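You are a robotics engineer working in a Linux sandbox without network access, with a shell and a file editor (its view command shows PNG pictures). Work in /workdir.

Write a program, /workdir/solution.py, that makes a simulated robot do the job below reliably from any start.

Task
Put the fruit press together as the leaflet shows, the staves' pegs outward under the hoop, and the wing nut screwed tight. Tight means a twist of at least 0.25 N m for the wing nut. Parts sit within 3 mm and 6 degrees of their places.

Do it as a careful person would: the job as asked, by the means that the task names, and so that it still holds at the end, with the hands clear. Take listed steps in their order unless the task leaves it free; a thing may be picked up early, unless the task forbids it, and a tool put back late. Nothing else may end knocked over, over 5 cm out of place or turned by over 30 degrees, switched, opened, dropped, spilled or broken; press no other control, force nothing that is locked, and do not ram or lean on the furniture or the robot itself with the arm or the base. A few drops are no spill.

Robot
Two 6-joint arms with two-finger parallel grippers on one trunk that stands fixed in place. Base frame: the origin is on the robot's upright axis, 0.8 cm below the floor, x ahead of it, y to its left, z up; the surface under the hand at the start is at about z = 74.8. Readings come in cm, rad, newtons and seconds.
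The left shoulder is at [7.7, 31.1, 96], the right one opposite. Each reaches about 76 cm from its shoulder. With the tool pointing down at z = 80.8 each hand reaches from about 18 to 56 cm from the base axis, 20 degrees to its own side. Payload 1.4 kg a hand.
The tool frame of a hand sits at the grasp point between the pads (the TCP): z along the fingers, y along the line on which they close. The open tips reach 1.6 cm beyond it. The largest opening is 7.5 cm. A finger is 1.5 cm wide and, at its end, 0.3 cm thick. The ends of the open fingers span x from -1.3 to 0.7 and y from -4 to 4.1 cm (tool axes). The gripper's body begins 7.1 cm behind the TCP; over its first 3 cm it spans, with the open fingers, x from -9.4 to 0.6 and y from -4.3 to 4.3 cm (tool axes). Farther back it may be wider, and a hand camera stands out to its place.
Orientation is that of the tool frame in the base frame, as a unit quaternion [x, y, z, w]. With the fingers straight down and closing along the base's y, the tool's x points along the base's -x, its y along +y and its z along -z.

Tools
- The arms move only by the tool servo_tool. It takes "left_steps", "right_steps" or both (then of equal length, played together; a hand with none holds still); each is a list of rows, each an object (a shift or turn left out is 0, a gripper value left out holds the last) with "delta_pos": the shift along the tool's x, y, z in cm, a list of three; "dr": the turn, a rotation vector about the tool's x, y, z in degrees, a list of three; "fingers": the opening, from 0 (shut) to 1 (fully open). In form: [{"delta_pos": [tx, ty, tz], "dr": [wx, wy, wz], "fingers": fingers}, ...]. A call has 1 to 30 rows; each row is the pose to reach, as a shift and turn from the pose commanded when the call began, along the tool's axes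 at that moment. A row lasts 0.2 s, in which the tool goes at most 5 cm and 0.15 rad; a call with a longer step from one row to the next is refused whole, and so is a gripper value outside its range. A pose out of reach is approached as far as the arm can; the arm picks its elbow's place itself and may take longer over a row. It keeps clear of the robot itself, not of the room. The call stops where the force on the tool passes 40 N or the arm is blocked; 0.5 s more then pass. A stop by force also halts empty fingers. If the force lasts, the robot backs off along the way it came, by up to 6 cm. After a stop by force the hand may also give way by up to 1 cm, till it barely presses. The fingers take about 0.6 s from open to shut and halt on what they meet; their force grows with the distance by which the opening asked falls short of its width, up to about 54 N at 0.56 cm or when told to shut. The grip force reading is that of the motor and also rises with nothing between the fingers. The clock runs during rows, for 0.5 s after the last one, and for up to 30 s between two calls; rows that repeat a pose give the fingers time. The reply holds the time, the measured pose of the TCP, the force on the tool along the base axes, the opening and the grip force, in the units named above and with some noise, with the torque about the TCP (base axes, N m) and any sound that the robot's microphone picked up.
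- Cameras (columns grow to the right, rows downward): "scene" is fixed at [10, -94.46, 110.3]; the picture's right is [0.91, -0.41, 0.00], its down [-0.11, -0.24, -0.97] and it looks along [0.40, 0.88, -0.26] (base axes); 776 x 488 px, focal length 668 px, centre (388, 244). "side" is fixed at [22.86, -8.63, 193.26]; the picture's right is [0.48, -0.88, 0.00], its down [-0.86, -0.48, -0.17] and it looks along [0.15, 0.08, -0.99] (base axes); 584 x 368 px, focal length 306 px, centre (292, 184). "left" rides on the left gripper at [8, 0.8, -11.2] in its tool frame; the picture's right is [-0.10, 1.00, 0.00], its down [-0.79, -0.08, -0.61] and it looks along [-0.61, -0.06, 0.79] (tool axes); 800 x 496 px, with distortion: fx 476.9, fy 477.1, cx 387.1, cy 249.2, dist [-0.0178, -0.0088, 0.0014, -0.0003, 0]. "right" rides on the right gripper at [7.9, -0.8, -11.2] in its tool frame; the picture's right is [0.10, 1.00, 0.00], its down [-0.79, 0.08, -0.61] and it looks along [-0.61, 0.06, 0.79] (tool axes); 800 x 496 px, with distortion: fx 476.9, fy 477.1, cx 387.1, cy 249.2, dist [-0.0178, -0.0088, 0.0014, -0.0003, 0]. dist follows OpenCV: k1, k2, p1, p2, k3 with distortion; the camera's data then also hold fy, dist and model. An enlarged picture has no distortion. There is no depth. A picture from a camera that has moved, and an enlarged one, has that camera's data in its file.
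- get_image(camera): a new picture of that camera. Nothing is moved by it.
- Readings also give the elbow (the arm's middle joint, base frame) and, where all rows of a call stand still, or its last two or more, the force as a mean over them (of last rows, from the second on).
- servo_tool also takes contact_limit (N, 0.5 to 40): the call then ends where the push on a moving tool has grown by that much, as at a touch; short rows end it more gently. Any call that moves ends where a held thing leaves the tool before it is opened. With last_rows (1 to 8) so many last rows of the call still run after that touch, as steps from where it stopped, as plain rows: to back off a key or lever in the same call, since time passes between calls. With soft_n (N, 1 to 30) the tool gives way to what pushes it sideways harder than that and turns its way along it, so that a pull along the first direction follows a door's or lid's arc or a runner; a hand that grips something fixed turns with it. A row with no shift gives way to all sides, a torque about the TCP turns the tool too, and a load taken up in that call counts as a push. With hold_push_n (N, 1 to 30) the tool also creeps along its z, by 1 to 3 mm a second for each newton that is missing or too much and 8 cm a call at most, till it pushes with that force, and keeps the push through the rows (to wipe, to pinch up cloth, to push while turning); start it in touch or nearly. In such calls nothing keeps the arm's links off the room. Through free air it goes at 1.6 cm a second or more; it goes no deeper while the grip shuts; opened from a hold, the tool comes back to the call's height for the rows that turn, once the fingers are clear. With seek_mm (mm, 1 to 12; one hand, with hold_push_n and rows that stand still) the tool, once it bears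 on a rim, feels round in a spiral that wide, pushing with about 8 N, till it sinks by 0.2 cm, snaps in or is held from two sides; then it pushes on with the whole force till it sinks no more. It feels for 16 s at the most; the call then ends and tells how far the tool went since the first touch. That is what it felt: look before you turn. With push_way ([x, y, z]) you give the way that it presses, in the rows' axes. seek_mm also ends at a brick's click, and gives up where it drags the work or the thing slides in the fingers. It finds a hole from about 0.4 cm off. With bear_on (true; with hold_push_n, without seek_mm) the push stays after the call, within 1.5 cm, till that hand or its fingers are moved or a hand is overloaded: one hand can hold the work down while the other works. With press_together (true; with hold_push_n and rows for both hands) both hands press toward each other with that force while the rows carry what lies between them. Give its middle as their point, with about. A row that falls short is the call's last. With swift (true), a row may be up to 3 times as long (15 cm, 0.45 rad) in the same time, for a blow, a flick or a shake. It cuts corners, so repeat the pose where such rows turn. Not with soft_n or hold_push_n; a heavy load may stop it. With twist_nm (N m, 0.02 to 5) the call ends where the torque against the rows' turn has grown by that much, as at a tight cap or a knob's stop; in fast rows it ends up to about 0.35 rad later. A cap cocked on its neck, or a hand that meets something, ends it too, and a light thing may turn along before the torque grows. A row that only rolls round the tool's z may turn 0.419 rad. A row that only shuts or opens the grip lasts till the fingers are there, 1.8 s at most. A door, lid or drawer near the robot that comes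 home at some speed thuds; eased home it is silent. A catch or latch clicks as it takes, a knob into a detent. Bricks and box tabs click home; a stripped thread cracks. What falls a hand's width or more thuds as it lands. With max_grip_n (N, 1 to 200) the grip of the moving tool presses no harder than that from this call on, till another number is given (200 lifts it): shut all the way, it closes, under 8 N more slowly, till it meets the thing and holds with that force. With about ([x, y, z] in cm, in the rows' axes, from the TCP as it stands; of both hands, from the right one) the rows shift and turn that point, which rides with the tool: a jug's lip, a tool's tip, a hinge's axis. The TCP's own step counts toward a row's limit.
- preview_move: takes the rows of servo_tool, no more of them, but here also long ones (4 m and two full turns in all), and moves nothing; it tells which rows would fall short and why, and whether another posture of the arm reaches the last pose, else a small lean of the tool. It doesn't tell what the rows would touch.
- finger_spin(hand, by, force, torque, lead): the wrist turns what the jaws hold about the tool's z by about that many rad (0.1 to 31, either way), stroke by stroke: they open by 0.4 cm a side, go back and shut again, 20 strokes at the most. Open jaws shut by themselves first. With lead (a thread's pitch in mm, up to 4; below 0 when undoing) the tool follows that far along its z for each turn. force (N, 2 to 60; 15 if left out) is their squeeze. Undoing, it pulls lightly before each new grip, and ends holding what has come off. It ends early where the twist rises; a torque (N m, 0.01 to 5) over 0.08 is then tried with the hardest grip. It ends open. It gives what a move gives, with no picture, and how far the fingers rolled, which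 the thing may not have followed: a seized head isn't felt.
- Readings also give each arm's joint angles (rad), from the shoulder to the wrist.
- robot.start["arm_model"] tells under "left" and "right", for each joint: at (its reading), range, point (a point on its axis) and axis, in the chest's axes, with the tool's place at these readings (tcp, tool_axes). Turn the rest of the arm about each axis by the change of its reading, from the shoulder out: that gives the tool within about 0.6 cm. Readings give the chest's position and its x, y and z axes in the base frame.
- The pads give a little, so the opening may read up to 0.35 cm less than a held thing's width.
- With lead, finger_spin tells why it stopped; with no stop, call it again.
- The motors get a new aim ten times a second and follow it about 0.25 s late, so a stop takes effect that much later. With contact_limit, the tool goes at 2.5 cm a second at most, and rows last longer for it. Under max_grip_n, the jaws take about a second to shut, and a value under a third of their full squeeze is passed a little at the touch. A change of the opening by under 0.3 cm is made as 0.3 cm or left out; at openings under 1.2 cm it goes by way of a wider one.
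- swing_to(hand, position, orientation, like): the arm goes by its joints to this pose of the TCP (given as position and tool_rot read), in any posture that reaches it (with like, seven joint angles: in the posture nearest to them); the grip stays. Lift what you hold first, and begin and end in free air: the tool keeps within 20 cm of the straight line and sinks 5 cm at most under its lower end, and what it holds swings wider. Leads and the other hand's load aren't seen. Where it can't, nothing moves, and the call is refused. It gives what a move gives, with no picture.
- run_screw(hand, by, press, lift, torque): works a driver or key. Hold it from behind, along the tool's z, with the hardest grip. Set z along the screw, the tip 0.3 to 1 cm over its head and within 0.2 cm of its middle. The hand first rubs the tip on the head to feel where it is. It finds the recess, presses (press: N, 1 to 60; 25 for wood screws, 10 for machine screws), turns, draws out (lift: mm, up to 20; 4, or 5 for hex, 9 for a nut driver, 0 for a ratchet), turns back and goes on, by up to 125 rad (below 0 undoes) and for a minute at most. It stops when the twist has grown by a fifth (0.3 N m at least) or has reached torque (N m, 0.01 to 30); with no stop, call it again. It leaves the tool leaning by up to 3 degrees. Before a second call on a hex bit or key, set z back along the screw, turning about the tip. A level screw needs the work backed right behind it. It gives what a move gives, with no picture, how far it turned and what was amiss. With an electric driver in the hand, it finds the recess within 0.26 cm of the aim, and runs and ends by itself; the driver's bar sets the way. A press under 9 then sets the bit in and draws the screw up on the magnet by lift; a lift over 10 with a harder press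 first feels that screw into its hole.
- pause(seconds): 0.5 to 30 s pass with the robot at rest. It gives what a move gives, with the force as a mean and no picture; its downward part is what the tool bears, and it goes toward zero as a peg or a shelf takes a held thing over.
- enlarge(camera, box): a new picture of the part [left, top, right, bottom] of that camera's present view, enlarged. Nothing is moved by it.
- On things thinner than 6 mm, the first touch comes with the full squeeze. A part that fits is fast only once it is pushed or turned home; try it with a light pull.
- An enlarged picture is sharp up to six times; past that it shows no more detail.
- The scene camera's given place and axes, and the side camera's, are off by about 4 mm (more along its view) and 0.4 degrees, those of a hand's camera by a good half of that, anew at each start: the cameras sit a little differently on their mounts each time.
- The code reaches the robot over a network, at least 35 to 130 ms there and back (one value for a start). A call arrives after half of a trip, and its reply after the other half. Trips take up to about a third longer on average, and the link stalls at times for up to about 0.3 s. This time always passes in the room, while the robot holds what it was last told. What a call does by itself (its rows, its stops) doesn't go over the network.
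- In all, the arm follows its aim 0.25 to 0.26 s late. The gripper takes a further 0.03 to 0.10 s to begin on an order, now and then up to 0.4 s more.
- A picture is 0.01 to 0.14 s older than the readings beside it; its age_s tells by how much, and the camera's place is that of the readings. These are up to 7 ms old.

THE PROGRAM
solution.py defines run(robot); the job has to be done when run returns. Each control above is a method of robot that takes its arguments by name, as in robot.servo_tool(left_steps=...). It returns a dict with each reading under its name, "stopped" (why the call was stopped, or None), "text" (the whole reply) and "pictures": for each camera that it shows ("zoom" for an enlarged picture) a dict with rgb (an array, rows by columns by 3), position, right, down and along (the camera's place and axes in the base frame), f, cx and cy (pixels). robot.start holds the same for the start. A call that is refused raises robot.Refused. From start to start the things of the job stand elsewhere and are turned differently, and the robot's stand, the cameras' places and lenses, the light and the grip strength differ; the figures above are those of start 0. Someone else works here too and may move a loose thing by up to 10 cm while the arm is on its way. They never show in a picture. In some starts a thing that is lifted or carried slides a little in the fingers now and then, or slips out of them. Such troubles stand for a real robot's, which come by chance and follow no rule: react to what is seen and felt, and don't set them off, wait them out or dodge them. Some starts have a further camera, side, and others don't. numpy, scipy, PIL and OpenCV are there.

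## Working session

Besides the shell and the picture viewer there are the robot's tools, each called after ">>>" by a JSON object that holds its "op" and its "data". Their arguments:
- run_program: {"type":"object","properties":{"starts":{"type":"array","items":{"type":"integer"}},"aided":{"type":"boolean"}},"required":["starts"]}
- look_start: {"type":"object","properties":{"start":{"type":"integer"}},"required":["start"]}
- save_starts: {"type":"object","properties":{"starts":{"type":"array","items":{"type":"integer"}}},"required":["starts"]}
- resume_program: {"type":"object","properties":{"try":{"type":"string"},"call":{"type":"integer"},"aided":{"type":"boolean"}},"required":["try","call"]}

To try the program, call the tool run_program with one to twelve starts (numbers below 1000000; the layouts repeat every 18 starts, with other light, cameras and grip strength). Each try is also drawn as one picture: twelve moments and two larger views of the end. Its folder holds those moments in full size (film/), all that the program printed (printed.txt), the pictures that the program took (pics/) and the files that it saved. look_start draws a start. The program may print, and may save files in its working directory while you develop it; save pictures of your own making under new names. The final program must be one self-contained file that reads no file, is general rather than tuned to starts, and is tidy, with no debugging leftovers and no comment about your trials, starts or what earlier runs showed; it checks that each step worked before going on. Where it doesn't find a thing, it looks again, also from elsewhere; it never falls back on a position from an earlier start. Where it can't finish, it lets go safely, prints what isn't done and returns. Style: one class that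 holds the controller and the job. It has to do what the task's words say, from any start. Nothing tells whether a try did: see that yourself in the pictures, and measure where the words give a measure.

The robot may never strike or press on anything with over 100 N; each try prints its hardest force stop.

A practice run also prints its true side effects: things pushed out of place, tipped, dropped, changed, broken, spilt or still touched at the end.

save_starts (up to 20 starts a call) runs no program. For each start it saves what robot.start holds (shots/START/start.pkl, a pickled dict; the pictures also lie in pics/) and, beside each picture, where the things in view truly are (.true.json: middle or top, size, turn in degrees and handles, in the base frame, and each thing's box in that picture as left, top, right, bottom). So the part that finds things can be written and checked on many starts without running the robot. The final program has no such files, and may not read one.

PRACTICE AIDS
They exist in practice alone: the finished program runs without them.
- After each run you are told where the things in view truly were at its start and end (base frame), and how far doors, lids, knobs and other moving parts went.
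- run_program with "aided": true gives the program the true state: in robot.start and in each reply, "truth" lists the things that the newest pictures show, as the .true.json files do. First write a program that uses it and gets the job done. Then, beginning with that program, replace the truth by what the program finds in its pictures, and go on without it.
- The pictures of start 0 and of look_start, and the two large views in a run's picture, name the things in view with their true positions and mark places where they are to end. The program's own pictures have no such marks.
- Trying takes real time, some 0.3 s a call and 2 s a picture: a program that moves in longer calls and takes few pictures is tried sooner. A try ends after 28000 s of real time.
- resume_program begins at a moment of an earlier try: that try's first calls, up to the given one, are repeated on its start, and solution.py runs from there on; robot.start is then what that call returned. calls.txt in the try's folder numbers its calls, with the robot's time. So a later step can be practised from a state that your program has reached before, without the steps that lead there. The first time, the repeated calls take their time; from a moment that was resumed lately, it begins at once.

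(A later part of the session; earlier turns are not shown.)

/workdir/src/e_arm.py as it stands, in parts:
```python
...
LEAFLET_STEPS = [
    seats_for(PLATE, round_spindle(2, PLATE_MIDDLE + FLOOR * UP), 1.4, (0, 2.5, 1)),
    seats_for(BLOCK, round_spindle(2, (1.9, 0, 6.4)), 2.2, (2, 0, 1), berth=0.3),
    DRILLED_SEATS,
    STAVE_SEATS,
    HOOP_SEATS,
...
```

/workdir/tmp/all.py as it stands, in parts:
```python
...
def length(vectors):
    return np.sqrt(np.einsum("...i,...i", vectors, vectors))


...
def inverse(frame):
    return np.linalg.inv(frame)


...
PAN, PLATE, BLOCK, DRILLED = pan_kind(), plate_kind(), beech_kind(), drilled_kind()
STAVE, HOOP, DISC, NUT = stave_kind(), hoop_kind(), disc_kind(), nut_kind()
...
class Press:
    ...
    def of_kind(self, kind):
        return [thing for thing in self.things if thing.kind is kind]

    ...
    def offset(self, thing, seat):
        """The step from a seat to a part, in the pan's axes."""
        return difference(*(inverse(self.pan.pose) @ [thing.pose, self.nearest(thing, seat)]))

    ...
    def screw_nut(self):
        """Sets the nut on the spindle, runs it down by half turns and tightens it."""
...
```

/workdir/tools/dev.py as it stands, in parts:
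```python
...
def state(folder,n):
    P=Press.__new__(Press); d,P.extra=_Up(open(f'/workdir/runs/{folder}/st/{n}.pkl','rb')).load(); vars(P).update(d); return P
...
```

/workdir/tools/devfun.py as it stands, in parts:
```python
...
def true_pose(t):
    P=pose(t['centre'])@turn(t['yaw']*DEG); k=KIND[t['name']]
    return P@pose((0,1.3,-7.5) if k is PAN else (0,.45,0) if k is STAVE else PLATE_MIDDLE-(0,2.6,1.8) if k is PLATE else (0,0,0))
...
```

```bash
cd /workdir; for s in 287 302 303 304 305 306 307 308; do echo == $s; grep -h "LEFT beech\|LEFT drilled\|LEFT disc\|LEFT hoop" runs/067_start$s/log.txt | cut -c1-120; done; grep -n "centre\|LEFT" runs/067_start308/log.txt | head -14 | cut -c1-150
```

```text
== 287
[440|260|173]   LEFT beech block [-0.02  0.15 -0.03  0.29  0.41  0.03]
[509|314|195]   LEFT beech block [-0.02  0.01 -0.03  0.31  0.26 -0.15]
[660|388|228]   LEFT drilled block [-0.    0.01 -0.03  1.3   0.18  0.34]
[1088|662|332]   LEFT hoop [ 0.02 -0.04  0.04  0.24 -0.11 -0.13]
[1177|706|351]   LEFT disc [-0.07  0.04  0.01 -0.15  0.11 -0.15]
== 302
[428|254|202]   LEFT beech block [ 0.07  0.02 -0.02 -0.17 -0.63  0.17]
[526|321|231]   LEFT beech block [ 0.07 -0.04 -0.03 -0.07 -1.46 -0.08]
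[560|346|240]   LEFT drilled block [-0.04 -0.01 -0.03 -0.06 -0.26  0.09]
[925|603|333]   LEFT hoop [-0.31 -0.1   0.18  0.21 -1.49  0.44]
[1056|704|380]   LEFT disc [ 0.06 -0.05  0.01  0.01  0.29 -0.91]
== 303
[540|305|226]   LEFT beech block [-0.1   0.01 -0.01  0.5   0.9  -0.08]
[718|415|276]   LEFT beech block [ 0.05 -0.12 -0.02  0.3   0.24 -0.4 ]
[757|441|285]   LEFT drilled block [ 0.06 -0.01 -0.01 -0.12 -0.16 -0.13]
[1288|787|398]   LEFT hoop [-0.18 -0.06  0.08  0.09 -0.48  0.3 ]
[1356|842|420]   LEFT disc [-0.09 -0.02 -0.    0.1  -0.15 -0.15]
== 304
[405|231|176]   LEFT beech block [ 0.01  0.02 -0.02  0.39  0.61  1.05]
[470|281|204]   LEFT beech block [ 0.03  0.07 -0.    0.22 -1.25 -0.65]
[501|303|213]   LEFT drilled block [-0.02 -0.09 -0.03 -0.04  0.26  0.28]
[1014|622|334]   LEFT hoop [-0.05 -0.03  0.04  0.12 -0.35  0.01]
[1062|652|343]   LEFT disc [-0.03 -0.09 -0.01  0.36 -0.08  0.35]
== 305
[440|259|183]   LEFT beech block [-0.02 -0.09 -0.01  0.11  1.36  0.02]
[509|316|208]   LEFT beech block [-0.01 -0.05 -0.03  0.42  0.58  0.05]
[663|392|241]   LEFT drilled block [-0.03 -0.09 -0.04  0.42  0.31 -0.02]
[1092|668|348]   LEFT hoop [-0.   -0.02  0.19  0.15 -1.35 -0.17]
[1204|722|373]   LEFT disc [-0.05  0.1   0.    0.02  0.22  0.55]
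== 306
[394|229|176]   LEFT beech block [-0.06 -0.03 -0.02  0.29 -0.09  0.09]
[496|301|205]   LEFT beech block [ 0.03 -0.08 -0.03  0.13 -0.69  0.1 ]
[532|325|214]   LEFT drilled block [ 0.06  0.02 -0.02 -0.24 -0.19  0.1 ]
[1119|676|341]   LEFT hoop [-0.06 -0.01  0.12  0.37 -0.79  0.3 ]
[1189|717|356]   LEFT disc [ 0.    0.07  0.02  0.31 -0.28  0.05]
== 307
[424|251|185]   LEFT beech block [ 0.06 -0.01 -0.03  0.14  0.86 -0.28]
[497|308|207]   LEFT beech block [-0.1   0.03 -0.04  0.03  1.18 -0.16]
[618|368|230]   LEFT drilled block [-0.11  0.03 -0.02 -0.   -0.17 -0.03]
[1229|740|362]   LEFT hoop [ 0.03 -0.02  0.04 -0.08  0.38  0.53]
[1282|776|374]   LEFT disc [-0.06  0.04  0.    0.32 -0.07 -0.36]
== 308
[426|251|189]   LEFT beech block [-0.08  0.   -0.01  0.56  0.5   0.1 ]
[498|311|214]   LEFT beech block [ 0.03  0.08 -0.02  0.3   0.9  -0.04]
[534|337|223]   LEFT drilled block [ 0.03 -0.1  -0.03 -0.08  0.38  0.04]
[1030|648|331]   LEFT hoop [-0.16 -0.08  0.11  0.38 -0.85  0.13]
[1098|700|353]   LEFT disc [ 0.02 -0.1   0.    0.4  -0.34 -0.28]
355:[278|150|144]   LEFT half plate [-0.06  0.09 -0.02  0.91  0.23 -0.09]
442:[359|199|167]   LEFT half plate [-0.08  0.05 -0.02  0.35  0.27  0.  ]
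506:[413|235|180]   centre [-0.26  0.05  0.08  0.48  0.18  0.17] [0.1, 1.3, 2.0]
517:[418|241|183]   centre [-0.14 -0.01  0.08  0.35  0.01  0.38] [-1.8, -0.3, 1.4]
525:[420|245|186]   centre [-0.06  0.01  0.02  0.22 -0.11  0.34] [-7.4, -4.4, 0.0]
531:[426|251|189]   LEFT beech block [-0.08  0.   -0.01  0.56  0.5   0.1 ]
594:[477|287|202]   centre [ 0.33  0.14  0.01  0.2  -0.24 -0.38] [0.9, -0.3, 2.4]
605:[482|293|205]   centre [ 0.    0.29  0.01  0.34  0.05 -0.21] [7.3, 3.1, 4.3]
616:[487|299|208]   centre [ 0.04  0.16  0.02  0.15  0.02 -0.22] [6.4, 2.9, 2.6]
627:[492|305|211]   centre [ 0.06  0.08  0.02  0.13 -0.   -0.21] [4.3, 0.8, 0.2]
633:[498|311|214]   LEFT beech block [ 0.03  0.08 -0.02  0.3   0.9  -0.04]
676:[534|337|223]   LEFT drilled block [ 0.03 -0.1  -0.03 -0.08  0.38  0.04]
721:[571|362|232]   LEFT stave [ 0.    0.04  0.03  0.09 -0.33 -0.14]
778:[617|395|244]   LEFT stave [-0.02 -0.    0.03  0.1  -0.09 -0.11]
```

```bash
cd /workdir; sed -n 214,262p src/e_arm.py; cat > tmp/u.py <<'EOF'
from dev import *
for f in sys.argv[1:]:
    ns=sorted(int(x[:-4]) for x in os.listdir(f'runs/{f}/st'))
    print('==',f)
    for n in ns[-7:]:
        P=state(f,n); out=[]
        for seats in LEAFLET_STEPS:
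            if seats[0].kind in (STAVE,PLATE) if False else (seats[0].kind is STAVE or seats[0].kind is PLATE): continue
            for t in P.of_kind(seats[0].kind):
                o=min((P.offset(t,s) for s in seats),key=lambda o:length(o[:3]))
                if length(o[:3])<2: out.append(t.kind.name[:3]+str((o*[1,1,1,57,57,57])[[0,1,2,5]].round(2)))
        print(n,*out)
EOF
./py tmp/u.py 067_start308 067_start305
```

```text
KNOCK = np.array([0.3, 0.3, 0.2, 0.05, 0.05, 0.2])
MOUNT = np.array([0.6, 0.6, 0.6, 0.008, 0.008, 0.008])


def seats_for(kind, frames, depth, entry=(0, 0, 0), drop=0.55, berth=0.0):
    """Places in the pan.

    A part comes from entry's side, keeps a berth (along its x) from the seat's rim, sinks by depth
    and may end by a drop.
    """
    return [SimpleNamespace(kind=kind, local=frame, depth=depth, entry=entry, drop=drop,
                            berth=berth * frame[:3, 0]) for frame in frames]


def round_spindle(count, position):
    return [turn(angle) @ pose(position) for angle in circle(count)]


DRILLED_SEATS = seats_for(DRILLED, [pose(10.2 * UP)], 6.6)
STAVE_SEATS = seats_for(STAVE, round_spindle(8, (0, -5.84, 8)), 1.4, (0, -2.5, 1))
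HOOP_SEATS = seats_for(HOOP, [pose(10.88 * UP)], 2.9, drop=1.9)
LEAFLET_STEPS = [
    seats_for(PLATE, round_spindle(2, PLATE_MIDDLE + FLOOR * UP), 1.4, (0, 2.5, 1)),
    seats_for(BLOCK, round_spindle(2, (1.9, 0, 6.4)), 2.2, (2, 0, 1), berth=0.3),
    DRILLED_SEATS,
    STAVE_SEATS,
    HOOP_SEATS,
    seats_for(DISC, round_spindle(12, 12.6 * UP), 3.0)]
NUT_SEATS = seats_for(NUT, round_spindle(12, 15.75 * UP), 0.75, drop=0.3)
NUT_HOME, FIRST_STROKE, NUT_TWIST = 14.7, 0.8, 0.6


def over(frame, entry=(0, 0, 0), height=HOVER):
    """A site: the way down to a pose, which may be entered from beside (in the part's axes)."""
    return np.array([raised(frame, height) @ pose(entry), raised(frame, height), frame])


def drawn_back(tools, distance):
    """Tool poses on the steepest way up that the open jaws have, past the part between them."""
    way = UP - tools[..., :3, 1] * tools[..., 2:3, 1] - 0.001 * tools[..., :3, 2]
    result = tools.copy()
    result[..., :3, 3] += distance * unit(way)
    return result


def upright(thing):
    return (thing.pose @ thing.kind.twins)[:, 2, 2].max() > 0.95


== 067_start308
337 bee[ 0.05  0.08 -0.   -0.21] bee[-0.05  0.02 -0.03  0.01] dri[ 0.03 -0.1  -0.03  0.04]
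603 bee[ 0.03  0.09 -0.02 -0.14] bee[-0.05  0.02  0.    0.02] dri[ 0.02 -0.09 -0.01 -0.08]
620 bee[ 0.03  0.09 -0.02 -0.14] bee[-0.05  0.02  0.    0.02] dri[ 0.02 -0.09 -0.01 -0.08]
676 bee[ 0.02  0.08 -0.02 -0.12] bee[-0.05  0.02  0.    0.02] dri[ 0.02 -0.08 -0.01  0.08] hoo[-0.14  0.02  0.07 -0.15]
700 bee[ 0.03  0.08 -0.03 -0.29] bee[-0.03  0.05  0.02 -0.27] dri[ 0.03 -0.07 -0.01 -0.03] hoo[-0.13  0.03  0.06 -0.32] dis[ 0.02 -0.1   0.   -0.28]
937 bee[ 0.12  0.12 -0.07  0.52] bee[-0.06  0.06 -0.05 -0.11] dri[ 0.08 -0.08 -0.03  0.41] hoo[-0.15  0.05  0.04 -0.66] dis[ 0.07  0.   -0.   -0.39]
939 bee[ 0.12  0.12 -0.07  0.52] bee[-0.06  0.06 -0.05 -0.11] dri[ 0.08 -0.08 -0.03  0.41] hoo[-0.15  0.05  0.04 -0.66] dis[ 0.07  0.   -0.   -0.39]
== 067_start305
622 bee[-0.01 -0.01 -0.01  0.22] bee[-0.04 -0.09 -0.01  0.01] dri[-0.03 -0.1  -0.02 -0.3 ]
640 bee[-0.01 -0.01 -0.01  0.22] bee[-0.04 -0.09 -0.01  0.01] dri[-0.03 -0.1  -0.02 -0.3 ]
680 bee[-0.01 -0.01 -0.01  0.22] bee[-0.03 -0.09 -0.03  0.05] dri[-0.01 -0.1  -0.02 -0.12] hoo[-0.08 -0.13  0.06  0.96]
700 bee[-0.01 -0.01 -0.01  0.22] bee[-0.03 -0.09 -0.03  0.05] dri[-0.01 -0.1  -0.02 -0.12] hoo[-0.08 -0.13  0.06  0.96]
722 bee[-0.01 -0.01 -0.01  0.22] bee[-0.03 -0.09 -0.03  0.13] dri[-0.01 -0.09 -0.04 -0.24] hoo[-0.08 -0.13  0.07  0.93] dis[-0.05  0.1   0.    0.55]
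927 bee[ 0.   -0.01  0.02 -0.07] bee[-0.01 -0.04  0.03  0.44] dri[-0.01 -0.1  -0.03 -0.53] hoo[-0.13 -0.13  0.04  0.76] dis[-0.03  0.1  -0.01 -0.79]
929 bee[ 0.   -0.01  0.02 -0.07] bee[-0.01 -0.04  0.03  0.44] dri[-0.01 -0.1  -0.03 -0.53] hoo[-0.13 -0.13  0.04  0.76] dis[-0.03  0.1  -0.01 -0.79]
```

```bash
cd /workdir; ls runs/067_start308 runs/067_start308/film; cat tools/truth.py | head -30; grep -n "def true_pose" -A14 tools/devfun.py; ls tools
```

```text
runs/067_start308:
calls.txt
dbg
film
film.png
log.txt
pics
printed.txt
rec.pkl
solution.py
st
trace.pkl

runs/067_start308/film:
00_0s.png
01_39s.png
02_84s.png
03_185s.png
04_275s.png
05_378s.png
06_518s.png
07_716s.png
08_930s.png
09_1148s.png
10_1346s.png
11_1518s.png
import json,glob
def truth(i):
    T={}
    for f in glob.glob(f'/workdir/shots/{i}/pics/*.true.json'):
        for t in json.load(open(f))['things']:
            T[(t['name'],tuple(t['centre']))]=t
    return sorted(T.values(),key=lambda t:t['name'])
2:def true_pose(t):
3-    P=pose(t['centre'])@turn(t['yaw']*DEG); k=KIND[t['name']]
4-    return P@pose((0,1.3,-7.5) if k is PAN else (0,.45,0) if k is STAVE else PLATE_MIDDLE-(0,2.6,1.8) if k is PLATE else (0,0,0))
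5-def start(i): return pickle.load(open(f'/workdir/shots/{i}/start.pkl','rb'))
6-def overlay(P,view,scale=1,things=None):
7-    im=cv2.cvtColor(view.image,cv2.COLOR_RGB2BGR)
8-    im=cv2.resize(im,None,fx=scale,fy=scale,interpolation=cv2.INTER_CUBIC)
9-    B=things or P.scenery(view.camera.parent)+P.arms; d=render(view,B,blank(view))
10-    for b in B:
11-        e=visible_edges(view,d,b); f=getattr(b,'fit',None); px=project(view,apply(b.pose,e.points))[0]
12-        c=(255,255,0) if f and f.support>FOUND else (255,0,255) if f else (0,200,255)
13-        for p in px: cv2.circle(im,tuple(np.rint(((p+.5)*scale-.5)*16).astype(int)),10,c,-1,cv2.LINE_AA,4)
14-        if f and len(px): cv2.putText(im,'%d/%d'%(f.support*100,f.weight*100),tuple((px.mean(0)*scale).astype(int)),0,.45,(255,255,255),1,cv2.LINE_AA)
15-    return im
16-
__pycache__
dev.py
devfun.py
devtail.py
ed.py
lib.py
lines.py
lint.py
mont.py
truth.py
virt.py
vs.py
```

```bash
cd /workdir; grep -n "STOPPED" -B6 -A8 runs/067_start308/log.txt | cut -c1-330 | head -50; grep -n "STOPPED" -B5 -A5 runs/067_start303/log.txt | cut -c1-330 | head -30
```

```text
823-[656|421|253]   peg 0.64 0.03 1.62
824-[656|421|253]   LEFT stave [-0.02 -0.02  0.03  0.05  0.06 -0.01]
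825-[656|421|253] plan stave 8.8 [('r', [27.0, 20.0], 20, 1.0), ('r', [44.0, -14.0], 20, 1.0)]
826-[656|421|253]    route None 0.0 4.39 [4.4 4.4]
827-[661|422|253]    follow left [ 2.  4.  2. -1. -2.  8.] [  7.  26. -19. -18.  17. -14.] [-0.06 -0.11 -0.19]
828-[661|422|253]    route 0.06 1.42 1.58 [1.7 3.8]
829:[665|423|253] STOPPED None ['right hand out of reach, approached as far as the arm can: row 14 (row 14: the arm would meet the other arm; short by 0.8 cm and 0.017 rad)'] [1.22 0.58 0.74 1.42 1.98 0.73]
830-[665|423|253]    follow right [  26. -457.  121.  333.  306.  395.] [  7. -41.  20. -22.  15. -13.] [-1.68 -9.95 17.46]
831-[665|423|253] plan stave 9.1 [('r', [27.0, 20.0], 30, 1.0), ('r', [44.0, -14.0], 30, 1.0)]
832-[665|423|253] swing right
833-[665|424|253] swing refused it found no way there; nothing moved
834-[665|424|253]    route 0.2 0.18 1.99 [2.2 3.7]
835:[668|425|253] STOPPED None ['right hand out of reach, approached as far as the arm can: row 1 (row 1: the arm would meet the other arm; short by 2.4 cm and 0.087 rad)'] [1.22 0.58 0.73 1.43 1.97 0.73]
836-[668|425|253]    follow right [   6. -201. -402.  766.  238.  392.] [  7. -41.  20. -22.  15. -13.] [-1.67 -9.88 17.77]
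837-[668|425|253] plan stave 10.3 [('l', [46.0, 37.0], 20, 1.0), ('l', [35.0, -13.0], 20, 1.0)]
838-[668|425|253] swing right
839-[668|426|253] swing refused it found no way there; nothing moved
840-[668|426|253]    route 0.25 0.0 2.24 [2.2 4.5]
841-[679|427|253]    follow right [  8.  13. -44.  27.  18.  -4.] [ -6. -41.  20. -22. -15. -13.] [ 0.2  -0.17  0.7 ]
842-[679|427|253] swing left
843-[679|428|253]    route None 0.0 3.16 [4.4 2.9]
--
1151-[968|607|310]    follow left [-1. -4.  7. -1.  2.  1.] [  5.  29. -23.  18. -17.   8.] [-0.1   0.09  0.02]
1152-[968|607|310]    settle [-0.11  0.1   0.02] 0.2
1153-[970|608|310]    follow left [ -1.   4. -17.   9.  -1.  -4.] [  5.  30. -24.  18. -17. -12.] [0.21 0.06 0.21]
1154-[970|608|310]    settle [0.21 0.07 0.21] 0.3
1155-[972|609|310]    follow left [-1.  3. -8.  4. -1. -1.] [  5. -34.  14. -16.   1.  15.] [0.09 0.05 0.05]
1156-[973|610|310]   gripped 1.36 1.4 51.7
1157:[975|611|310] STOPPED stopped in row 6 (left hand): the held thing left the tool; the commanded pose is now the measured one [] [-0.09  1.09  0.81  1.21  1.23 -1.61]
1158-[975|611|310]    follow left [ -2. -12.  -1.  -8.   3.  -1.] [  5. -34. -22.  16.  17.  13.] [0.39 0.17 0.62]
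1159-[975|611|310] SLIPPED hoop [57.  24.2  5.9]
1160-[975|611|310] LOOK FOR hoop [57. 24.  2.] 0
1161-[975|611|310] swing left
1162-[976|612|310]    route None 0.0 4.51 [4.5 4.5]
1163-[978|613|310]    follow left [ 1.  2.  2.  7. -3.  7.] [  5. -34.  16.  16.  17. -13.] [-0.24 -0.05 -0.19]
1164-[978|614|310]    fits [('pan', 0.68, 0.12), ('lea', 0.49, 0.17)]
1165-[978|614|311]    route None 0.0 4.52 [4.5 4.5]
--
1399-[1198|758|371]    follow right [-3.  3.  1.  2. -1. -2.] [  6.  27. -23.  20.   8.   2.] [ 0.01 -0.14 -0.11]
1400-[1198|758|371]    settle [ 0.   -0.15 -0.11] 0.3
1401-[1200|759|371]    follow right [-1.  1. -8.  1.  1.  1.] [  7. -16. -23.  -7.  13.  12.] [0.16 0.07 0.15]
1402-[1200|759|371]    settle [0.16 0.07 0.15] 0.3
1403-[1201|760|371]    follow right [ 0.  2. -9.  3.  1. -1.] [  7. -28.  14. -17.   4.   1.] [0.14 0.09 0.15]
1404-[1202|761|371]   gripped 2.66 2.8 51.2
1405:[1204|762|371] STOPPED stopped in row 4 (right hand): the torque grew by the amount asked; the commanded pose is now the measured one [] [ 0.64  0.56  1.38  1.16  1.57 -1.04]
1406-[1204|762|371]    follow right [  193.   100.  -165.    70.    -4. -2768.] [  6. -34.  16. -18.  13.  11.] [ 0.22 -0.69  0.24]
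1407-[1204|762|371]   stroke 3.14 [ 0.05  0.06 15.55 -0.43 -0.2  35.02] J6 -1.04 [1.7, 2.9, 3.9] [0.2, -0.74, -0.11] 2.66
1408-[1205|763|371]   tighten -1.065 0.04 [0.2, 1.5, 2.4] [0.27, -0.67, 0.0] 2.66
1409-[1206|764|371]   tighten -1.063 0.057 [-1.6, 0.0, 3.1] [0.19, -0.58, 0.07] 2.66
1410-[1207|765|371]   tighten -1.059 0.072 [-0.3, 0.2, 3.0] [0.13, -0.22, 0.1] 2.66
387-[325|157|147]    follow right [ 1.  6. -0. -1. -3.  1.] [  9. -26. -18.  20.  10.   8.] [-0.03  0.11 -0.16]
388-[325|158|147]    fits []
389-[325|158|148]   watch half plate 0.87 0.55
390-[325|158|148]   in hand [-0.09 -0.01  0.28 -0.39 -0.46 -0.19]
391-[325|158|148]    route 0 0.0 2.54 [3.7 2.2]
392:[328|159|148] STOPPED stopped in row 6 (right hand): the held thing left the tool; the commanded pose is now the measured one [] [-0.25  0.17  1.54  1.34  1.56  0.01]
393-[328|159|148]    follow right [ -727.  -527.    83.   425.    16. -1361.] [  8.  23. -18. -19. -13.  12.] [ -8.81 -29.84  16.67]
394-[328|159|148] SLIPPED half plate [ 34.  -36.9  24.1]
395-[328|159|148] LOOK FOR half plate [ 34. -37.   7.] 0
396-[328|159|148] swing right
397-[328|160|148]    route None 0.0 4.81 [4.8 4.8]
--
524-[441|235|185]    follow right [ 1.  4.  2. -3. -0.  1.] [  6. -30. -17.  16.   8.   7.] [-0.08  0.04 -0.2 ]
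525-[441|236|185]    fits [('pan', 0.86, 0.15)]
526-[441|236|186]   watch beech block 0.82 0.66
527-[441|236|186]   in hand [ 0.13 -0.04  0.06  0.21  0.27 -0.11]
528-[441|236|186]    route 0 0.0 2.27 [3.7 1.7]
529:[444|237|186] STOPPED stopped in row 8 (right hand): the held thing left the tool; the commanded pose is now the measured one [] [ 0.22  0.62  1.08  1.32  1.56 -0.04]
530-[444|237|186]    follow right [ -347.  -168.   -85.   228.     5. -1490.] [  5. -30.  14. -18. -15.   9.] [  1.92 -19.76   9.17]
531-[444|237|186] SLIPPED beech block [ 43.8 -22.7  20. ]
532-[444|237|186] LOOK FOR beech block [ 44. -23.   6.] 0
533-[444|237|186] swing right
534-[445|238|186]    route None 0.0 5.27 [5.3 5.3]
--
557-[469|250|196]    follow right [-0. -1.  2.  3. -3.  1.] [  6.  22.  14. -16.  13. -10.] [-0.13 -0.04 -0.  ]
558-[469|250|196]    settle [-0.15 -0.03 -0.05] 0.3
559-[470|251|196]    follow right [-4.  2.  2. -2. -2. -4.] [ -1.  22. -17. -17.  13. -16.] [ 0.  -0.1 -0.1]
560-[470|251|196]    settle [-0.  -0.1 -0.1] 0.2
561-[472|252|196]   gripped 2.11 2.2 55.1
562:[474|253|196] STOPPED stopped in row 6 (right hand): the held thing left the tool; the commanded pose is now the measured one [] [ 0.64  0.27  2.2   0.57  1.55 -1.31]
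```

```bash
cd /workdir; sed -n '1300,$p' runs/067_start308/log.txt | grep "stroke\|tighten\|nut \[\|STOPPED\|MISSED" | cut -c1-170 | head -70
```

```text
[1098|700|353] nut [ 47.67  16.53   1.5    0.87  -0.61 -57.05] False
[1140|722|359]   stroke 0.8 [ -0.02  -0.1   15.64  -0.06   0.15 -45.03] J6 0.28 [-6.6, -3.7, -2.0] [-0.07, -0.08, 0.15] 2.66
[1145|728|362] nut [  0.01  -0.01  15.71  -0.54   0.23 -45.  ] False
[1158|734|363]   stroke 1.6 [  -0.12    0.03   15.64    0.03    0.47 -134.74] J6 1.74 [3.8, 3.2, 1.0] [-0.02, -0.3, 0.1] 2.66
[1163|740|366] nut [   0.01    0.01   15.66   -0.39    0.58 -134.57] False
[1181|747|367]   stroke 3.14 [-0.14 -0.01 15.83  0.61 -0.37 45.11] J6 1.74 [6.1, 4.1, 0.6] [-0.17, -0.1, 0.05] 2.66
[1186|753|370] nut [ 0.   -0.01 15.57  0.42  0.41 45.52] False
[1204|762|371] STOPPED stopped in row 4 (right hand): the torque grew by the amount asked; the commanded pose is now the measured one [] [ 0.64  0.56  1.38  1.16  1.57 -1
[1204|762|371]   stroke 3.14 [ 0.05  0.06 15.55 -0.43 -0.2  35.02] J6 -1.04 [1.7, 2.9, 3.9] [0.2, -0.74, -0.11] 2.66
[1205|763|371]   tighten -1.065 0.04 [0.2, 1.5, 2.4] [0.27, -0.67, 0.0] 2.66
[1206|764|371]   tighten -1.063 0.057 [-1.6, 0.0, 3.1] [0.19, -0.58, 0.07] 2.66
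[1207|765|371]   tighten -1.059 0.072 [-0.3, 0.2, 3.0] [0.13, -0.22, 0.1] 2.66
[1208|766|371]   tighten -1.049 0.081 [0.5, -0.7, 1.9] [0.07, 0.09, 0.11] 2.66
[1210|767|371]   tighten -1.037 0.087 [0.5, -1.5, 0.9] [0.02, 0.48, 0.09] 2.66
[1211|768|371]   tighten -1.022 0.091 [0.1, -2.0, 0.2] [-0.12, 0.53, 0.09] 2.66
[1212|769|371]   tighten -1.003 0.091 [0.6, -2.4, 0.0] [-0.15, 0.61, 0.1] 2.66
[1213|770|371]   tighten -0.991 0.097 [-2.2, -2.4, -0.4] [-0.24, 0.62, 0.09] 2.66
[1214|771|371]   tighten -0.966 0.091 [-3.2, -3.5, 1.0] [-0.29, 0.66, 0.07] 2.66
[1215|772|371]   tighten -0.954 0.098 [-3.2, -2.7, -0.5] [-0.3, 0.65, 0.07] 2.66
[1217|773|371]   tighten -0.929 0.092 [-2.3, -2.0, -0.5] [-0.26, 0.76, 0.09] 2.66
[1218|774|371]   tighten -0.907 0.088 [-4.2, -4.5, -0.3] [-0.08, 0.38, 0.12] 2.66
[1219|775|371]   tighten -0.878 0.077 [-5.4, -4.5, 0.2] [-0.03, 0.23, 0.11] 2.66
[1220|776|371]   tighten -0.863 0.081 [-5.6, -4.8, 0.0] [-0.03, 0.22, 0.14] 2.66
[1221|777|371]   tighten -0.845 0.082 [-5.5, -4.8, -0.4] [-0.05, 0.24, 0.1] 2.66
[1226|783|374] nut [ 0.01  0.   15.56 -0.35 -0.06 25.24] False
[1242|791|375]   stroke 2.8 [  -0.15   -0.03   15.61   -0.11    0.67 -134.15] J6 1.74 [6.1, 2.9, 0.7] [-0.25, 0.02, 0.08] 2.66
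[1247|797|378] nut [  -0.03   -0.     15.49   -0.45    0.54 -133.88] False
[1266|804|379]   stroke 3.14 [-0.12  0.01 15.62  0.66 -0.43 45.03] J6 1.74 [6.2, 4.1, 1.8] [-0.43, 0.38, 0.12] 2.66
[1270|810|382] nut [-0.03 -0.01 15.4   0.37  0.33 45.42] False
[1289|817|383]   stroke 3.14 [  -0.08   -0.03   15.57    0.44    0.86 -133.17] J6 1.72 [4.8, 1.7, 0.8] [-0.14, -0.26, 0.07] 2.66
[1294|823|386] nut [  -0.02    0.     15.32   -0.44    0.6  -132.73] False
[1312|830|387]   stroke 3.14 [-0.02  0.03 15.5   0.75 -0.74 47.06] J6 1.70 [5.6, 4.1, 0.9] [-0.38, 0.15, 0.09] 2.66
[1317|836|390] nut [-0.02  0.   15.23  0.43  0.33 46.95] False
[1336|843|391]   stroke 3.14 [  -0.05    0.05   15.44    0.48    0.79 -131.75] J6 1.70 [6.2, 4.6, 1.6] [-0.42, 0.15, 0.06] 2.66
[1340|849|394] nut [  -0.03    0.     15.15   -0.42    0.46 -131.28] False
[1359|856|395]   stroke 3.14 [-0.01  0.1  15.3   0.64 -0.78 48.13] J6 1.68 [4.7, 4.5, 0.6] [-0.31, 0.03, 0.08] 2.66
[1364|862|398] nut [-0.02  0.01 15.06  0.47  0.36 48.82] False
[1385|870|399]   stroke 3.14 [   0.04    0.13   15.09    1.01    0.65 -129.8 ] J6 1.66 [5.7, 2.9, 0.7] [-0.26, 0.19, 0.08] 2.66
[1390|876|402] nut [  -0.02    0.01   14.98   -0.44    0.43 -129.3 ] False
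[1410|883|403]   stroke 3.14 [ 0.04  0.11 15.12  0.8  -0.82 50.74] J6 1.63 [4.7, 2.3, 0.4] [-0.11, -0.18, 0.09] 2.66
[1414|889|406] nut [-0.01  0.01 14.89  0.43  0.42 51.14] False
[1443|898|407]   stroke 3.14 [   0.03    0.09   15.06    0.77    0.8  -128.  ] J6 1.63 [7.1, 3.6, 1.6] [-0.27, 0.34, 0.09] 2.66
[1448|904|410] nut [  -0.02    0.     14.8    -0.59    0.42 -127.43] False
[1478|913|411]   stroke 3.14 [ 0.03  0.08 14.95  0.83 -0.65 51.95] J6 1.61 [6.9, 2.6, 1.5] [-0.28, 0.25, 0.09] 2.66
[1482|919|414] nut [-0.01  0.01 14.71  0.43  0.43 52.16] False
[1503|926|415] STOPPED stopped in row 10 (right hand): the torque grew by the amount asked; the commanded pose is now the measured one [] [ 0.57  0.65  1.27  1.17  1.58 -
[1503|926|415]   stroke 3.14 [  0.1    0.04  14.84   0.15  -0.49 -19.43] J6 -0.16 [1.4, 0.2, 0.8] [0.06, 0.19, -0.04] 2.66
[1505|927|415]   tighten -0.155 0.016 [2.1, 0.8, -0.1] [0.08, 0.15, 0.06] 2.66
[1506|928|415]   tighten -0.155 0.034 [1.2, 0.8, 1.3] [0.14, 0.13, 0.18] 2.66
[1507|929|415]   tighten -0.153 0.051 [2.1, 0.0, 2.3] [0.13, 0.26, 0.34] 2.66
[1508|930|415]   tighten -0.151 0.067 [2.2, 0.2, -0.2] [0.12, 0.18, 0.47] 2.66
[1509|931|415]   tighten -0.15 0.084 [-1.7, -2.4, 0.3] [0.09, 0.17, 0.63] 2.66
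[1514|937|418] nut [ -0.    -0.01  14.68  -0.34  -0.02 -19.94] True
```

View /workdir/runs/067_start308/film.png

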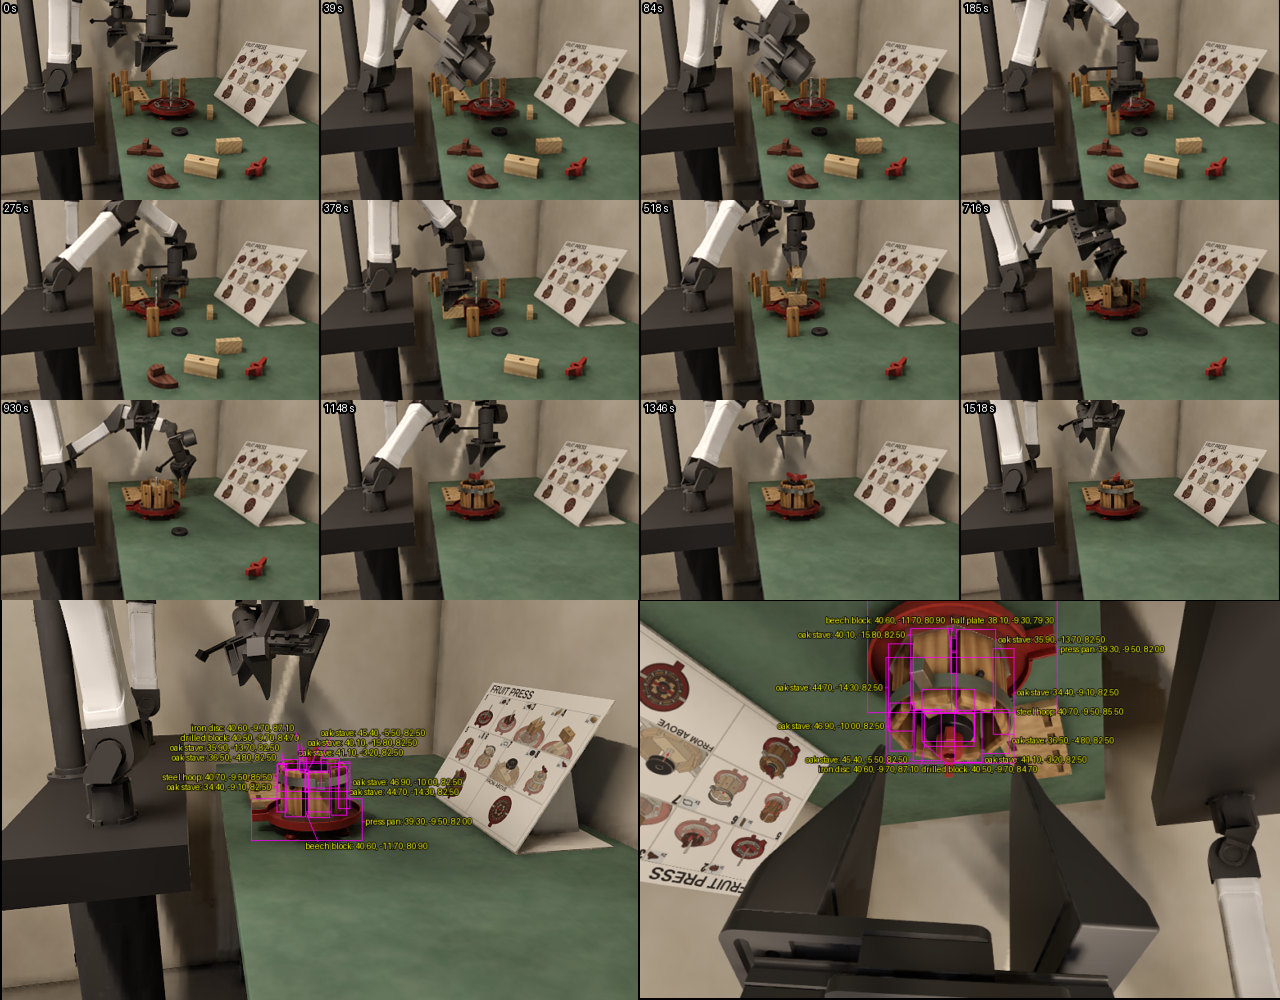

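```bash
cd /workdir; cat > tools/chk.py <<'EOF'
"""stdin: one line a start: id, then x y z turn for pan, 8 staves, hoop, plate, block, plate, block, drilled, disc"""
import sys,numpy as np
for l in sys.stdin:
    if not l.strip(): continue
    w=l.split(); A=np.array(w[1:],float).reshape(-1,4); pan=A[0]
    t=np.radians(pan[3]+np.mean([(a[3]-pan[3]+22.5)%45-22.5 for a in A[:9]]))
    R=lambda t:np.array([[np.cos(t),-np.sin(t)],[np.sin(t),np.cos(t)]])
    ax=(pan[:2]+R(t)@(0,1.3)+2*A[1:9,:2].mean(0))/3
    def err(a,loc,z,n):
        k=round((a[3]-np.degrees(t))/(360/n)); d=a[3]-np.degrees(t)-k*360/n
        return min(np.hypot(np.linalg.norm(a[:2]-ax-R(t+k*2*np.pi/n)@(s*np.array(loc))),max(abs(a[2]-pan[2]-z)-.05,0)) for s in ((1,-1) if loc[0] else (1,))),abs(d)
    E=dict(stave=np.max([err(a,(0,-6.29),.5,8) for a in A[1:9]],0),hoop=err(A[9],(0,0),3.4,2),plate=np.max([err(A[k],(0,2.55),-2.7,2) for k in(10,12)],0),
        block=np.max([err(A[k],(1.9,0),-1.1,2) for k in(11,13)],0),drilled=err(A[14],(0,0),2.7,2),disc=(err(A[15],(0,0),5.1,2)[0],0))
    print(w[0],'  '.join('%s %.1fmm %.0f°'%(k,10*v[0],v[1]) for k,v in E.items()),'OK' if all(v[0]<.3 and v[1]<6 for v in E.values()) else 'FAIL')
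EOF
python3 tools/chk.py <<'EOF'
287 39.1 16.4 81.9 -66 34.5 14.3 82.4 -65 37.7 22.6 82.4 -156 42.6 22.8 82.4 159 38.1 11.0 82.4 -21 46.0 19.5 82.4 114 34.4 19.1 82.4 -110 42.8 11.4 82.5 24 46.2 14.7 82.4 70 40.2 16.9 85.4 -65 38.0 16.0 79.2 114 41.2 15.2 80.8 -66 42.6 17.9 79.2 -65 39.5 18.6 80.8 -66 40.3 16.9 84.6 115 40.3 17.0 87.0 -58
302 35.8 1.3 81.4 101 40.8 2.3 81.9 101 31.1 -4.2 81.9 -34 35.9 -5.1 81.9 12 39.8 -2.4 81.9 57 33.3 7.2 81.9 -168 28.4 -0.2 81.9 -79 29.4 4.6 81.9 -124 38.1 6.3 81.9 147 34.6 1.0 84.9 101 32.1 0.6 78.7 102 35.0 -0.7 80.3 102 37.0 1.5 78.7 -79 34.2 3.0 80.3 -78 34.6 1.1 84.1 102 34.6 1.2 86.5 -40
303 38.7 -2.0 80.8 -139 39.0 -9.2 81.3 -5 35.4 1.8 81.3 -139 34.8 -7.0 81.3 -49 40.0 3.3 81.3 175 33.2 -2.5 81.3 -94 43.6 -7.8 81.3 41 44.4 1.2 81.3 130 45.8 -3.5 81.3 86 39.6 -2.9 84.2 -140 37.9 -1.0 78.1 41 41.0 -1.7 79.7 -140 41.2 -4.8 78.1 -139 38.0 -4.2 79.7 -140 39.5 -3.0 83.5 -140 39.6 -2.9 85.9 19
304 37.9 -8.2 81.1 -89 34.6 -3.8 81.6 -134 43.6 -12.6 81.6 45 39.1 -1.8 81.6 -179 43.6 -3.7 81.6 136 32.9 -8.3 81.6 -89 39.2 -14.5 81.6 1 34.8 -12.7 81.6 -44 45.5 -8.2 81.6 90 39.1 -8.1 84.6 -89 41.7 -8.1 78.4 -89 39.2 -6.3 80.0 92 36.7 -8.3 78.4 90 39.3 -10.1 80.0 -90 39.1 -8.2 83.8 91 39.1 -8.2 86.2 -158
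305 39.3 16.4 82.2 -66 34.8 14.4 82.7 -66 37.9 22.7 82.7 -156 42.8 22.7 82.7 159 38.2 11.1 82.7 -21 46.2 19.4 82.7 113 34.6 19.2 82.7 -112 43.0 11.1 82.7 25 46.3 14.6 82.7 69 40.3 17.0 85.6 -65 42.8 17.9 79.5 -66 41.2 15.1 81.1 -67 38.2 15.9 79.5 114 39.7 18.6 81.1 -66 40.4 16.8 84.9 -67 40.6 16.9 87.3 -74
306 41.1 -12.0 81.7 -13 44.7 -16.0 82.2 32 47.5 -12.1 82.2 78 38.0 -5.4 82.2 -148 35.2 -9.3 82.2 -103 42.8 -4.6 82.2 167 36.1 -14.1 82.2 -58 46.7 -7.4 82.2 122 40.0 -16.9 82.2 -13 41.3 -10.8 85.1 -12 40.8 -13.2 79.0 168 39.6 -10.3 80.6 167 42.0 -8.2 79.0 -12 43.2 -11.1 80.6 167 41.5 -10.7 84.4 -12 41.4 -10.6 86.8 114
307 43.5 -11.8 80.9 -125 43.6 -6.4 81.4 -170 50.7 -11.4 81.4 100 40.9 -17.7 81.4 -35 49.8 -16.1 81.4 55 38.4 -13.6 81.4 -81 45.7 -18.7 81.4 10 39.5 -8.9 81.4 -125 48.2 -7.5 81.5 146 44.5 -12.6 84.4 55 46.8 -14.1 78.2 -125 43.6 -14.1 79.8 55 42.6 -11.1 78.2 55 45.7 -11.0 79.8 -125 44.7 -12.5 83.6 55 44.7 -12.5 86.0 146
308 39.3 -9.5 82.0 -94 41.1 -3.2 82.5 176 44.7 -14.3 82.5 41 36.5 -4.8 82.5 -139 46.9 -10.0 82.5 86 40.1 -15.8 82.5 -4 35.9 -13.7 82.5 -48 45.4 -5.5 82.5 131 34.4 -9.1 82.5 -94 40.7 -9.5 85.5 -95 43.2 -9.7 79.3 -95 40.7 -7.7 80.9 86 38.1 -9.3 79.3 86 40.6 -11.7 80.9 -94 40.5 -9.7 84.7 87 40.6 -9.7 87.1 -141
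EOF
```

```text
287 stave 2.2mm 1°  hoop 1.0mm 1°  plate 1.3mm 1°  block 1.3mm 0°  drilled 0.3mm 1°  disc 0.7mm 0° OK
302 stave 0.9mm 1°  hoop 0.8mm 0°  plate 1.0mm 1°  block 1.2mm 1°  drilled 0.5mm 1°  disc 1.5mm 0° OK
303 stave 1.2mm 1°  hoop 1.0mm 1°  plate 1.0mm 0°  block 0.9mm 1°  drilled 0.4mm 1°  disc 1.0mm 0° OK
304 stave 1.1mm 1°  hoop 1.3mm 0°  plate 1.0mm 1°  block 1.0mm 1°  drilled 0.8mm 0°  disc 0.8mm 0° OK
305 stave 0.9mm 1°  hoop 2.0mm 1°  plate 0.6mm 0°  block 0.9mm 1°  drilled 1.3mm 1°  disc 1.2mm 0° OK
306 stave 0.6mm 1°  hoop 1.1mm 1°  plate 0.7mm 1°  block 0.7mm 0°  drilled 1.2mm 1°  disc 1.3mm 0° OK
307 stave 1.2mm 1°  hoop 1.2mm 0°  plate 1.6mm 0°  block 1.0mm 0°  drilled 1.2mm 0°  disc 1.2mm 0° OK
308 stave 1.0mm 1°  hoop 1.2mm 1°  plate 0.9mm 1°  block 2.7mm 0°  drilled 1.8mm 1°  disc 1.4mm 0° OK
```

```bash
cd /workdir; cat res; cat exp/r2.py; cat exp/r4.py; cat build; cat tools/devtail.py; grep -n CHECKPOINT runs/067_start308/log.txt
```

```text
#!/bin/bash
# res folder n [exp]  |  res  (normal)
if [ -z "$1" ]; then : > /workdir/tmp/resume.txt; /workdir/build; else echo "RESUME $1 $2" > /workdir/tmp/resume.txt; /workdir/build ${3:-exp/r1.py}; fi
def resumed(P):
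    for t in P.things: t.mended=getattr(t,'mended',0)
    P.survey=P.draw_pan_near=lambda:None
    P.work()
def resumed(P):
    P.survey=lambda:None; P.draw_pan_near=lambda:delattr(P,'draw_pan_near')
    stop=open('/workdir/tmp/until.txt').read().strip(); keep=P.keep
    def k(name,*a):
        keep(name,*a)
        if name=='before '+stop: raise TimeoutError('until')
    P.keep=k
    try: P.work()
    except TimeoutError as e: print('reached',e)
#!/usr/bin/env python3
"""build [final | exp/file.py]"""
import sys,glob
s=''.join(open(f).read() for f in sorted(glob.glob('/workdir/src/*.py')))
if sys.argv[1:]==['final']: s=''.join(l for l in s.splitlines(True) if not l.rstrip().endswith('# DEV'))
else: s+=open('/workdir/tools/devtail.py').read()+''.join(open(f).read() for f in sys.argv[1:])
compile(s,'solution.py','exec'); open('/workdir/solution.py','w').write(s); print(s.count('\n'),'lines')

# ---------------- development hooks
import sys,os,pickle,time,copy
sys.path.insert(0,'/workdir/tools')
np.set_printoptions(precision=3,suppress=True,linewidth=200)
exec(open('/workdir/tools/devfun.py').read())
_log=open('log.txt','a'); _n=[0]; _tr=[]; _T0=time.time()
def _note(s,*a,level=1):
    line='[%d|%d|%d] '%(s.reply['t'],s.robot.n,_n[0])+' '.join(str(x) for x in a)
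    print(line,file=_log,flush=True)
    if level==0 and not any(w in line for w in('torque grew','held thing left','] drag','  found','mended hoop',' shift ')): print(line[:110] if 'Traceback' not in line and 'Error' not in line else line)
def _debug(s,v):
    os.makedirs('dbg',exist_ok=True); _n[0]+=1
    cv2.imwrite('dbg/%03d.jpg'%_n[0],overlay(s,v),[cv2.IMWRITE_JPEG_QUALITY,80])
def _trace(s,arm,chunk):
    r=s.reply; h=arm.name
    with open('trace.pkl','ab') as f: pickle.dump(dict(h=h,t=r['t'],chunk=chunk,q=arm.joints,F=r.get(h+'_mean force') or r[h+'_contact_force'],M=r[h+'_moment'],w=r[h+'_width'],g=r[h+'_grasp_force'],load=arm.load.kind.name if arm.load else None),f)
Press.note=_note; Press.debug=_debug; Press.trace=_trace; Press.keep=lambda s,*a:None
class Rec:
    """records all replies so that a run can be replayed offline, or fast-forwarded on resume"""
    def __init__(s,robot,replay=None,upto=0):
        s.r=robot; s.n=0; s.Refused=robot.Refused if robot else KeyError; s.old=open(replay,'rb') if replay else None; s.upto=upto
        s.f=open('rec.pkl','wb') if robot else None
        s.start=s.load()[2] if replay else robot.start; s.save('start',{},s.start); s.truth=s.start.get('truth')
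    def load(s):
        n,k,r=pickle.load(s.old)
        if isinstance(r,dict):
            for p in r.get('pictures',{}).values(): p['rgb']=cv2.imdecode(p['rgb'],1)
        return n,k,r
    def save(s,n,k,r):
        if not s.f: return
        if isinstance(r,dict): r={**r,'pictures':{c:{**p,'rgb':cv2.imencode('.png',np.asarray(p['rgb']))[1]} for c,p in (r.get('pictures') or {}).items()}}
        pickle.dump((n,k,r),s.f); s.f.flush()
    def __getattr__(s,name):
        def f(**k):
            if time.time()-_T0>4500: raise TimeoutError('watchdog')
            if s.old and s.n<s.upto:
                n,k0,r=s.load(); assert n==name,(s.n,n,name)
            else:
                try: r=getattr(s.r,name)(**k)
                except s.Refused as e: r=str(e)
            s.n+=1; s.save(name,k,r)
            if isinstance(r,str): raise s.Refused(r)
            return r
        return f
def run(robot):
    P=Press(Rec(robot))
    try: (experiment if 'experiment' in globals() else Press.work)(P)
    except Exception:
        import traceback; P.note(traceback.format_exc()[-500:],level=0)
    finally: P.note('END real',round(time.time()-_T0),'cpu',round(time.process_time()),level=0)
_KINDS=[PAN,PLATE,BLOCK,DRILLED,STAVE,HOOP,DISC,NUT,RACK,LEAFLET]
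class _Pk(pickle.Pickler):
    def persistent_id(s,o): return next((k.name for k in _KINDS if k is o),None) if type(o) is SimpleNamespace else None
class _Up(pickle.Unpickler):
    def persistent_load(s,n): return next(k for k in _KINDS if k.name==n)
def _keep(s,name,extra=None):
    if name=='survey': return
    if name=='look': extra=[altered(v,drawing=None) for v in extra]
    os.makedirs('st',exist_ok=True)
    with open('st/%d.pkl'%s.robot.n,'wb') as f: _Pk(f).dump(({k:v for k,v in vars(s).items() if k!='robot' and not callable(v)},extra))
    s.note('CHECKPOINT',name,s.robot.n)
Press.keep=_keep
def resume(P,path):
    d,extra=_Up(open(path,'rb')).load(); vars(P).update(d); return extra
if 'RESUME' in open('/workdir/tmp/resume.txt').read():
    def run(robot):
        _,folder,n=open('/workdir/tmp/resume.txt').read().split()
        R=Rec(robot); R.n=int(n); now=R.start
        R.start=Rec(None,'/workdir/runs/%s/rec.pkl'%folder).start if os.path.exists('/workdir/runs/%s/rec.pkl'%folder) else pickle.load(open('/workdir/shots/%s/start.pkl'%folder.split('start')[1],'rb')); R.f.seek(0); R.f.truncate(); R.save('start',{},R.start)
        P=Press(R); P.extra=resume(P,'/workdir/runs/%s/st/%s.pkl'%(folder,n))
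        print('resumed',[np.subtract(now[h+'_position'],P.reply[h+'_position']).round(2) for h in('left','right')] if 'left_position' in now else 'pic')
        try: resumed(P)
        except Exception:
            import traceback; P.note(traceback.format_exc()[-500:],level=0)
        finally: P.note('END real',round(time.time()-_T0),'cpu',round(time.process_time()),level=0)
252:[138|90|124] CHECKPOINT after survey 90
312:[230|124|135] CHECKPOINT after draw_pan_near 124
313:[230|124|135] CHECKPOINT before half plate 124
374:[294|160|150] CHECKPOINT look 160
443:[359|199|167] CHECKPOINT before beech block 199
634:[498|311|214] CHECKPOINT before drilled block 311
677:[534|337|223] CHECKPOINT before stave 337
1142:[958|603|309] CHECKPOINT before hoop 603
1173:[986|620|315] CHECKPOINT look 620
1272:[1061|676|344] CHECKPOINT before disc 676
1313:[1098|700|353] CHECKPOINT after build_up 700
1605:[1514|937|418] CHECKPOINT after screw_nut 937
1609:[1518|939|418] CHECKPOINT end 939
```

```bash
cd /workdir; cat > exp/r5.py <<'EOF'
def resumed(P):
    last={}
    get=P.robot.__getattr__
    def spy(name):
        def f(**k):
            r=get(name)(**k)
            T=r.get('truth'); T=T.get('things',T) if isinstance(T,dict) else T
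            if T and any(t['name']=='press pan' for t in T):
                pan=true_pose(next(t for t in T if t['name']=='press pan'))
                line=' '.join(t['name'][:3]+str((inverse(pan)@true_pose(t))[:2,3].round(2))+str(t['centre'][:2]) for t in T if t['name'] in('beech block','drilled block','iron disc','press pan'))
                if line!=last.get(k['camera']) and k['camera']=='scene': P.note('TRUE',line,level=1)
                last[k['camera']]=line
            return r
        return f
    P.robot.get_image=spy('get_image'); P.robot.enlarge=spy('enlarge')
    P.robot.get_image(camera='scene')
    P.screw_nut()
EOF
./res 067_start308 700 exp/r5.py
```

```text
2740 lines
```

>>> {"op": "resume_program", "data": {"try": "067_start308", "call": 700, "aided": true}}

```text
start 308: the program ran to its end; ended at 1317 s after 108 calls; force stops 0; side effects: none; picture: runs/068_start308/film.png
truly, at the start (base frame, cm): press pan middle [44.9, -10.8, 82.0], turned -92.0 degrees; oak stave middle [47.5, 6.6, 79.5], turned -147.0 degrees; oak stave middle [26.2, 30.8, 79.5], turned -123.0 degrees; oak stave middle [33.6, 38.2, 79.5], turned 146.0 degrees; oak stave middle [29.9, -9.2, 79.5], turned 25.0 degrees; oak stave middle [28.0, 20.0, 79.5], turned 51.0 degrees; oak stave middle [46.6, 36.9, 79.5], turned -79.0 degrees; oak stave middle [29.7, 2.3, 79.5], turned -152.0 degrees; oak stave middle [58.0, 9.1, 79.5], turned 26.0 degrees; steel hoop middle [57.5, 24.3, 75.3], turned -86.0 degrees; half plate middle [29.9, -40.8, 76.3], turned -22.0 degrees; beech block middle [52.7, -46.6, 76.5], turned 84.0 degrees; half plate middle [30.2, -55.2, 76.3], turned 106.0 degrees; beech block middle [59.7, -18.3, 76.5], turned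 -23.0 degrees; drilled block middle [41.2, -54.6, 76.3], turned -34.0 degrees; iron disc middle [43.4, -30.4, 75.1], turned 128.0 degrees
truly, at the end (base frame, cm): press pan middle [39.3, -9.5, 82.0], turned -94.0 degrees; oak stave middle [41.2, -3.7, 82.6], turned 176.0 degrees; oak stave middle [45.4, -13.6, 83.1], turned 39.0 degrees; oak stave middle [37.6, -3.5, 82.5], turned -142.0 degrees; oak stave middle [46.5, -9.6, 82.7], turned 86.0 degrees; oak stave middle [40.2, -15.6, 82.5], turned -4.0 degrees; oak stave middle [36.2, -13.5, 82.6], turned -49.0 degrees; oak stave middle [45.3, -5.4, 82.5], turned 132.0 degrees; oak stave middle [34.1, -9.2, 82.5], turned -94.0 degrees; steel hoop middle [41.6, -10.2, 86.1], turned -92.0 degrees; half plate middle [43.2, -9.7, 79.3], turned -95.0 degrees; beech block middle [40.8, -7.6, 80.9], turned 86.0 degrees; half plate middle [38.1, -9.3, 79.3], turned 86.0 degrees; beech block middle [40.6, -11.5, 80.9], turned -94.0 degrees; drilled block middle [40.5, -9.6, 84.7], turned 86.0 degrees; iron disc middle [40.6, -9.5, 87.1], turned -147.0 degrees
resumed [array([-0.04,  0.02,  0.01]), array([ 12.44, -49.9 , -11.44])]
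[1101|702|0] STOPPED stopped in row 13 (right hand): the arm was blocked (hand on something outside); the comm
[1105|704|0] STOPPED stopped in row 13 (right hand): the arm was blocked (hand on something outside); the comm
[1154|731|15] LOOK FOR hoop [40. -9.  3.] 2
[1316|808|52] ecent call last):
  File "solution.py", line 2720, in run
    try: resumed(P)
         ~~~~~~~^^
[1316|808|52] END real 1073 cpu 57
```

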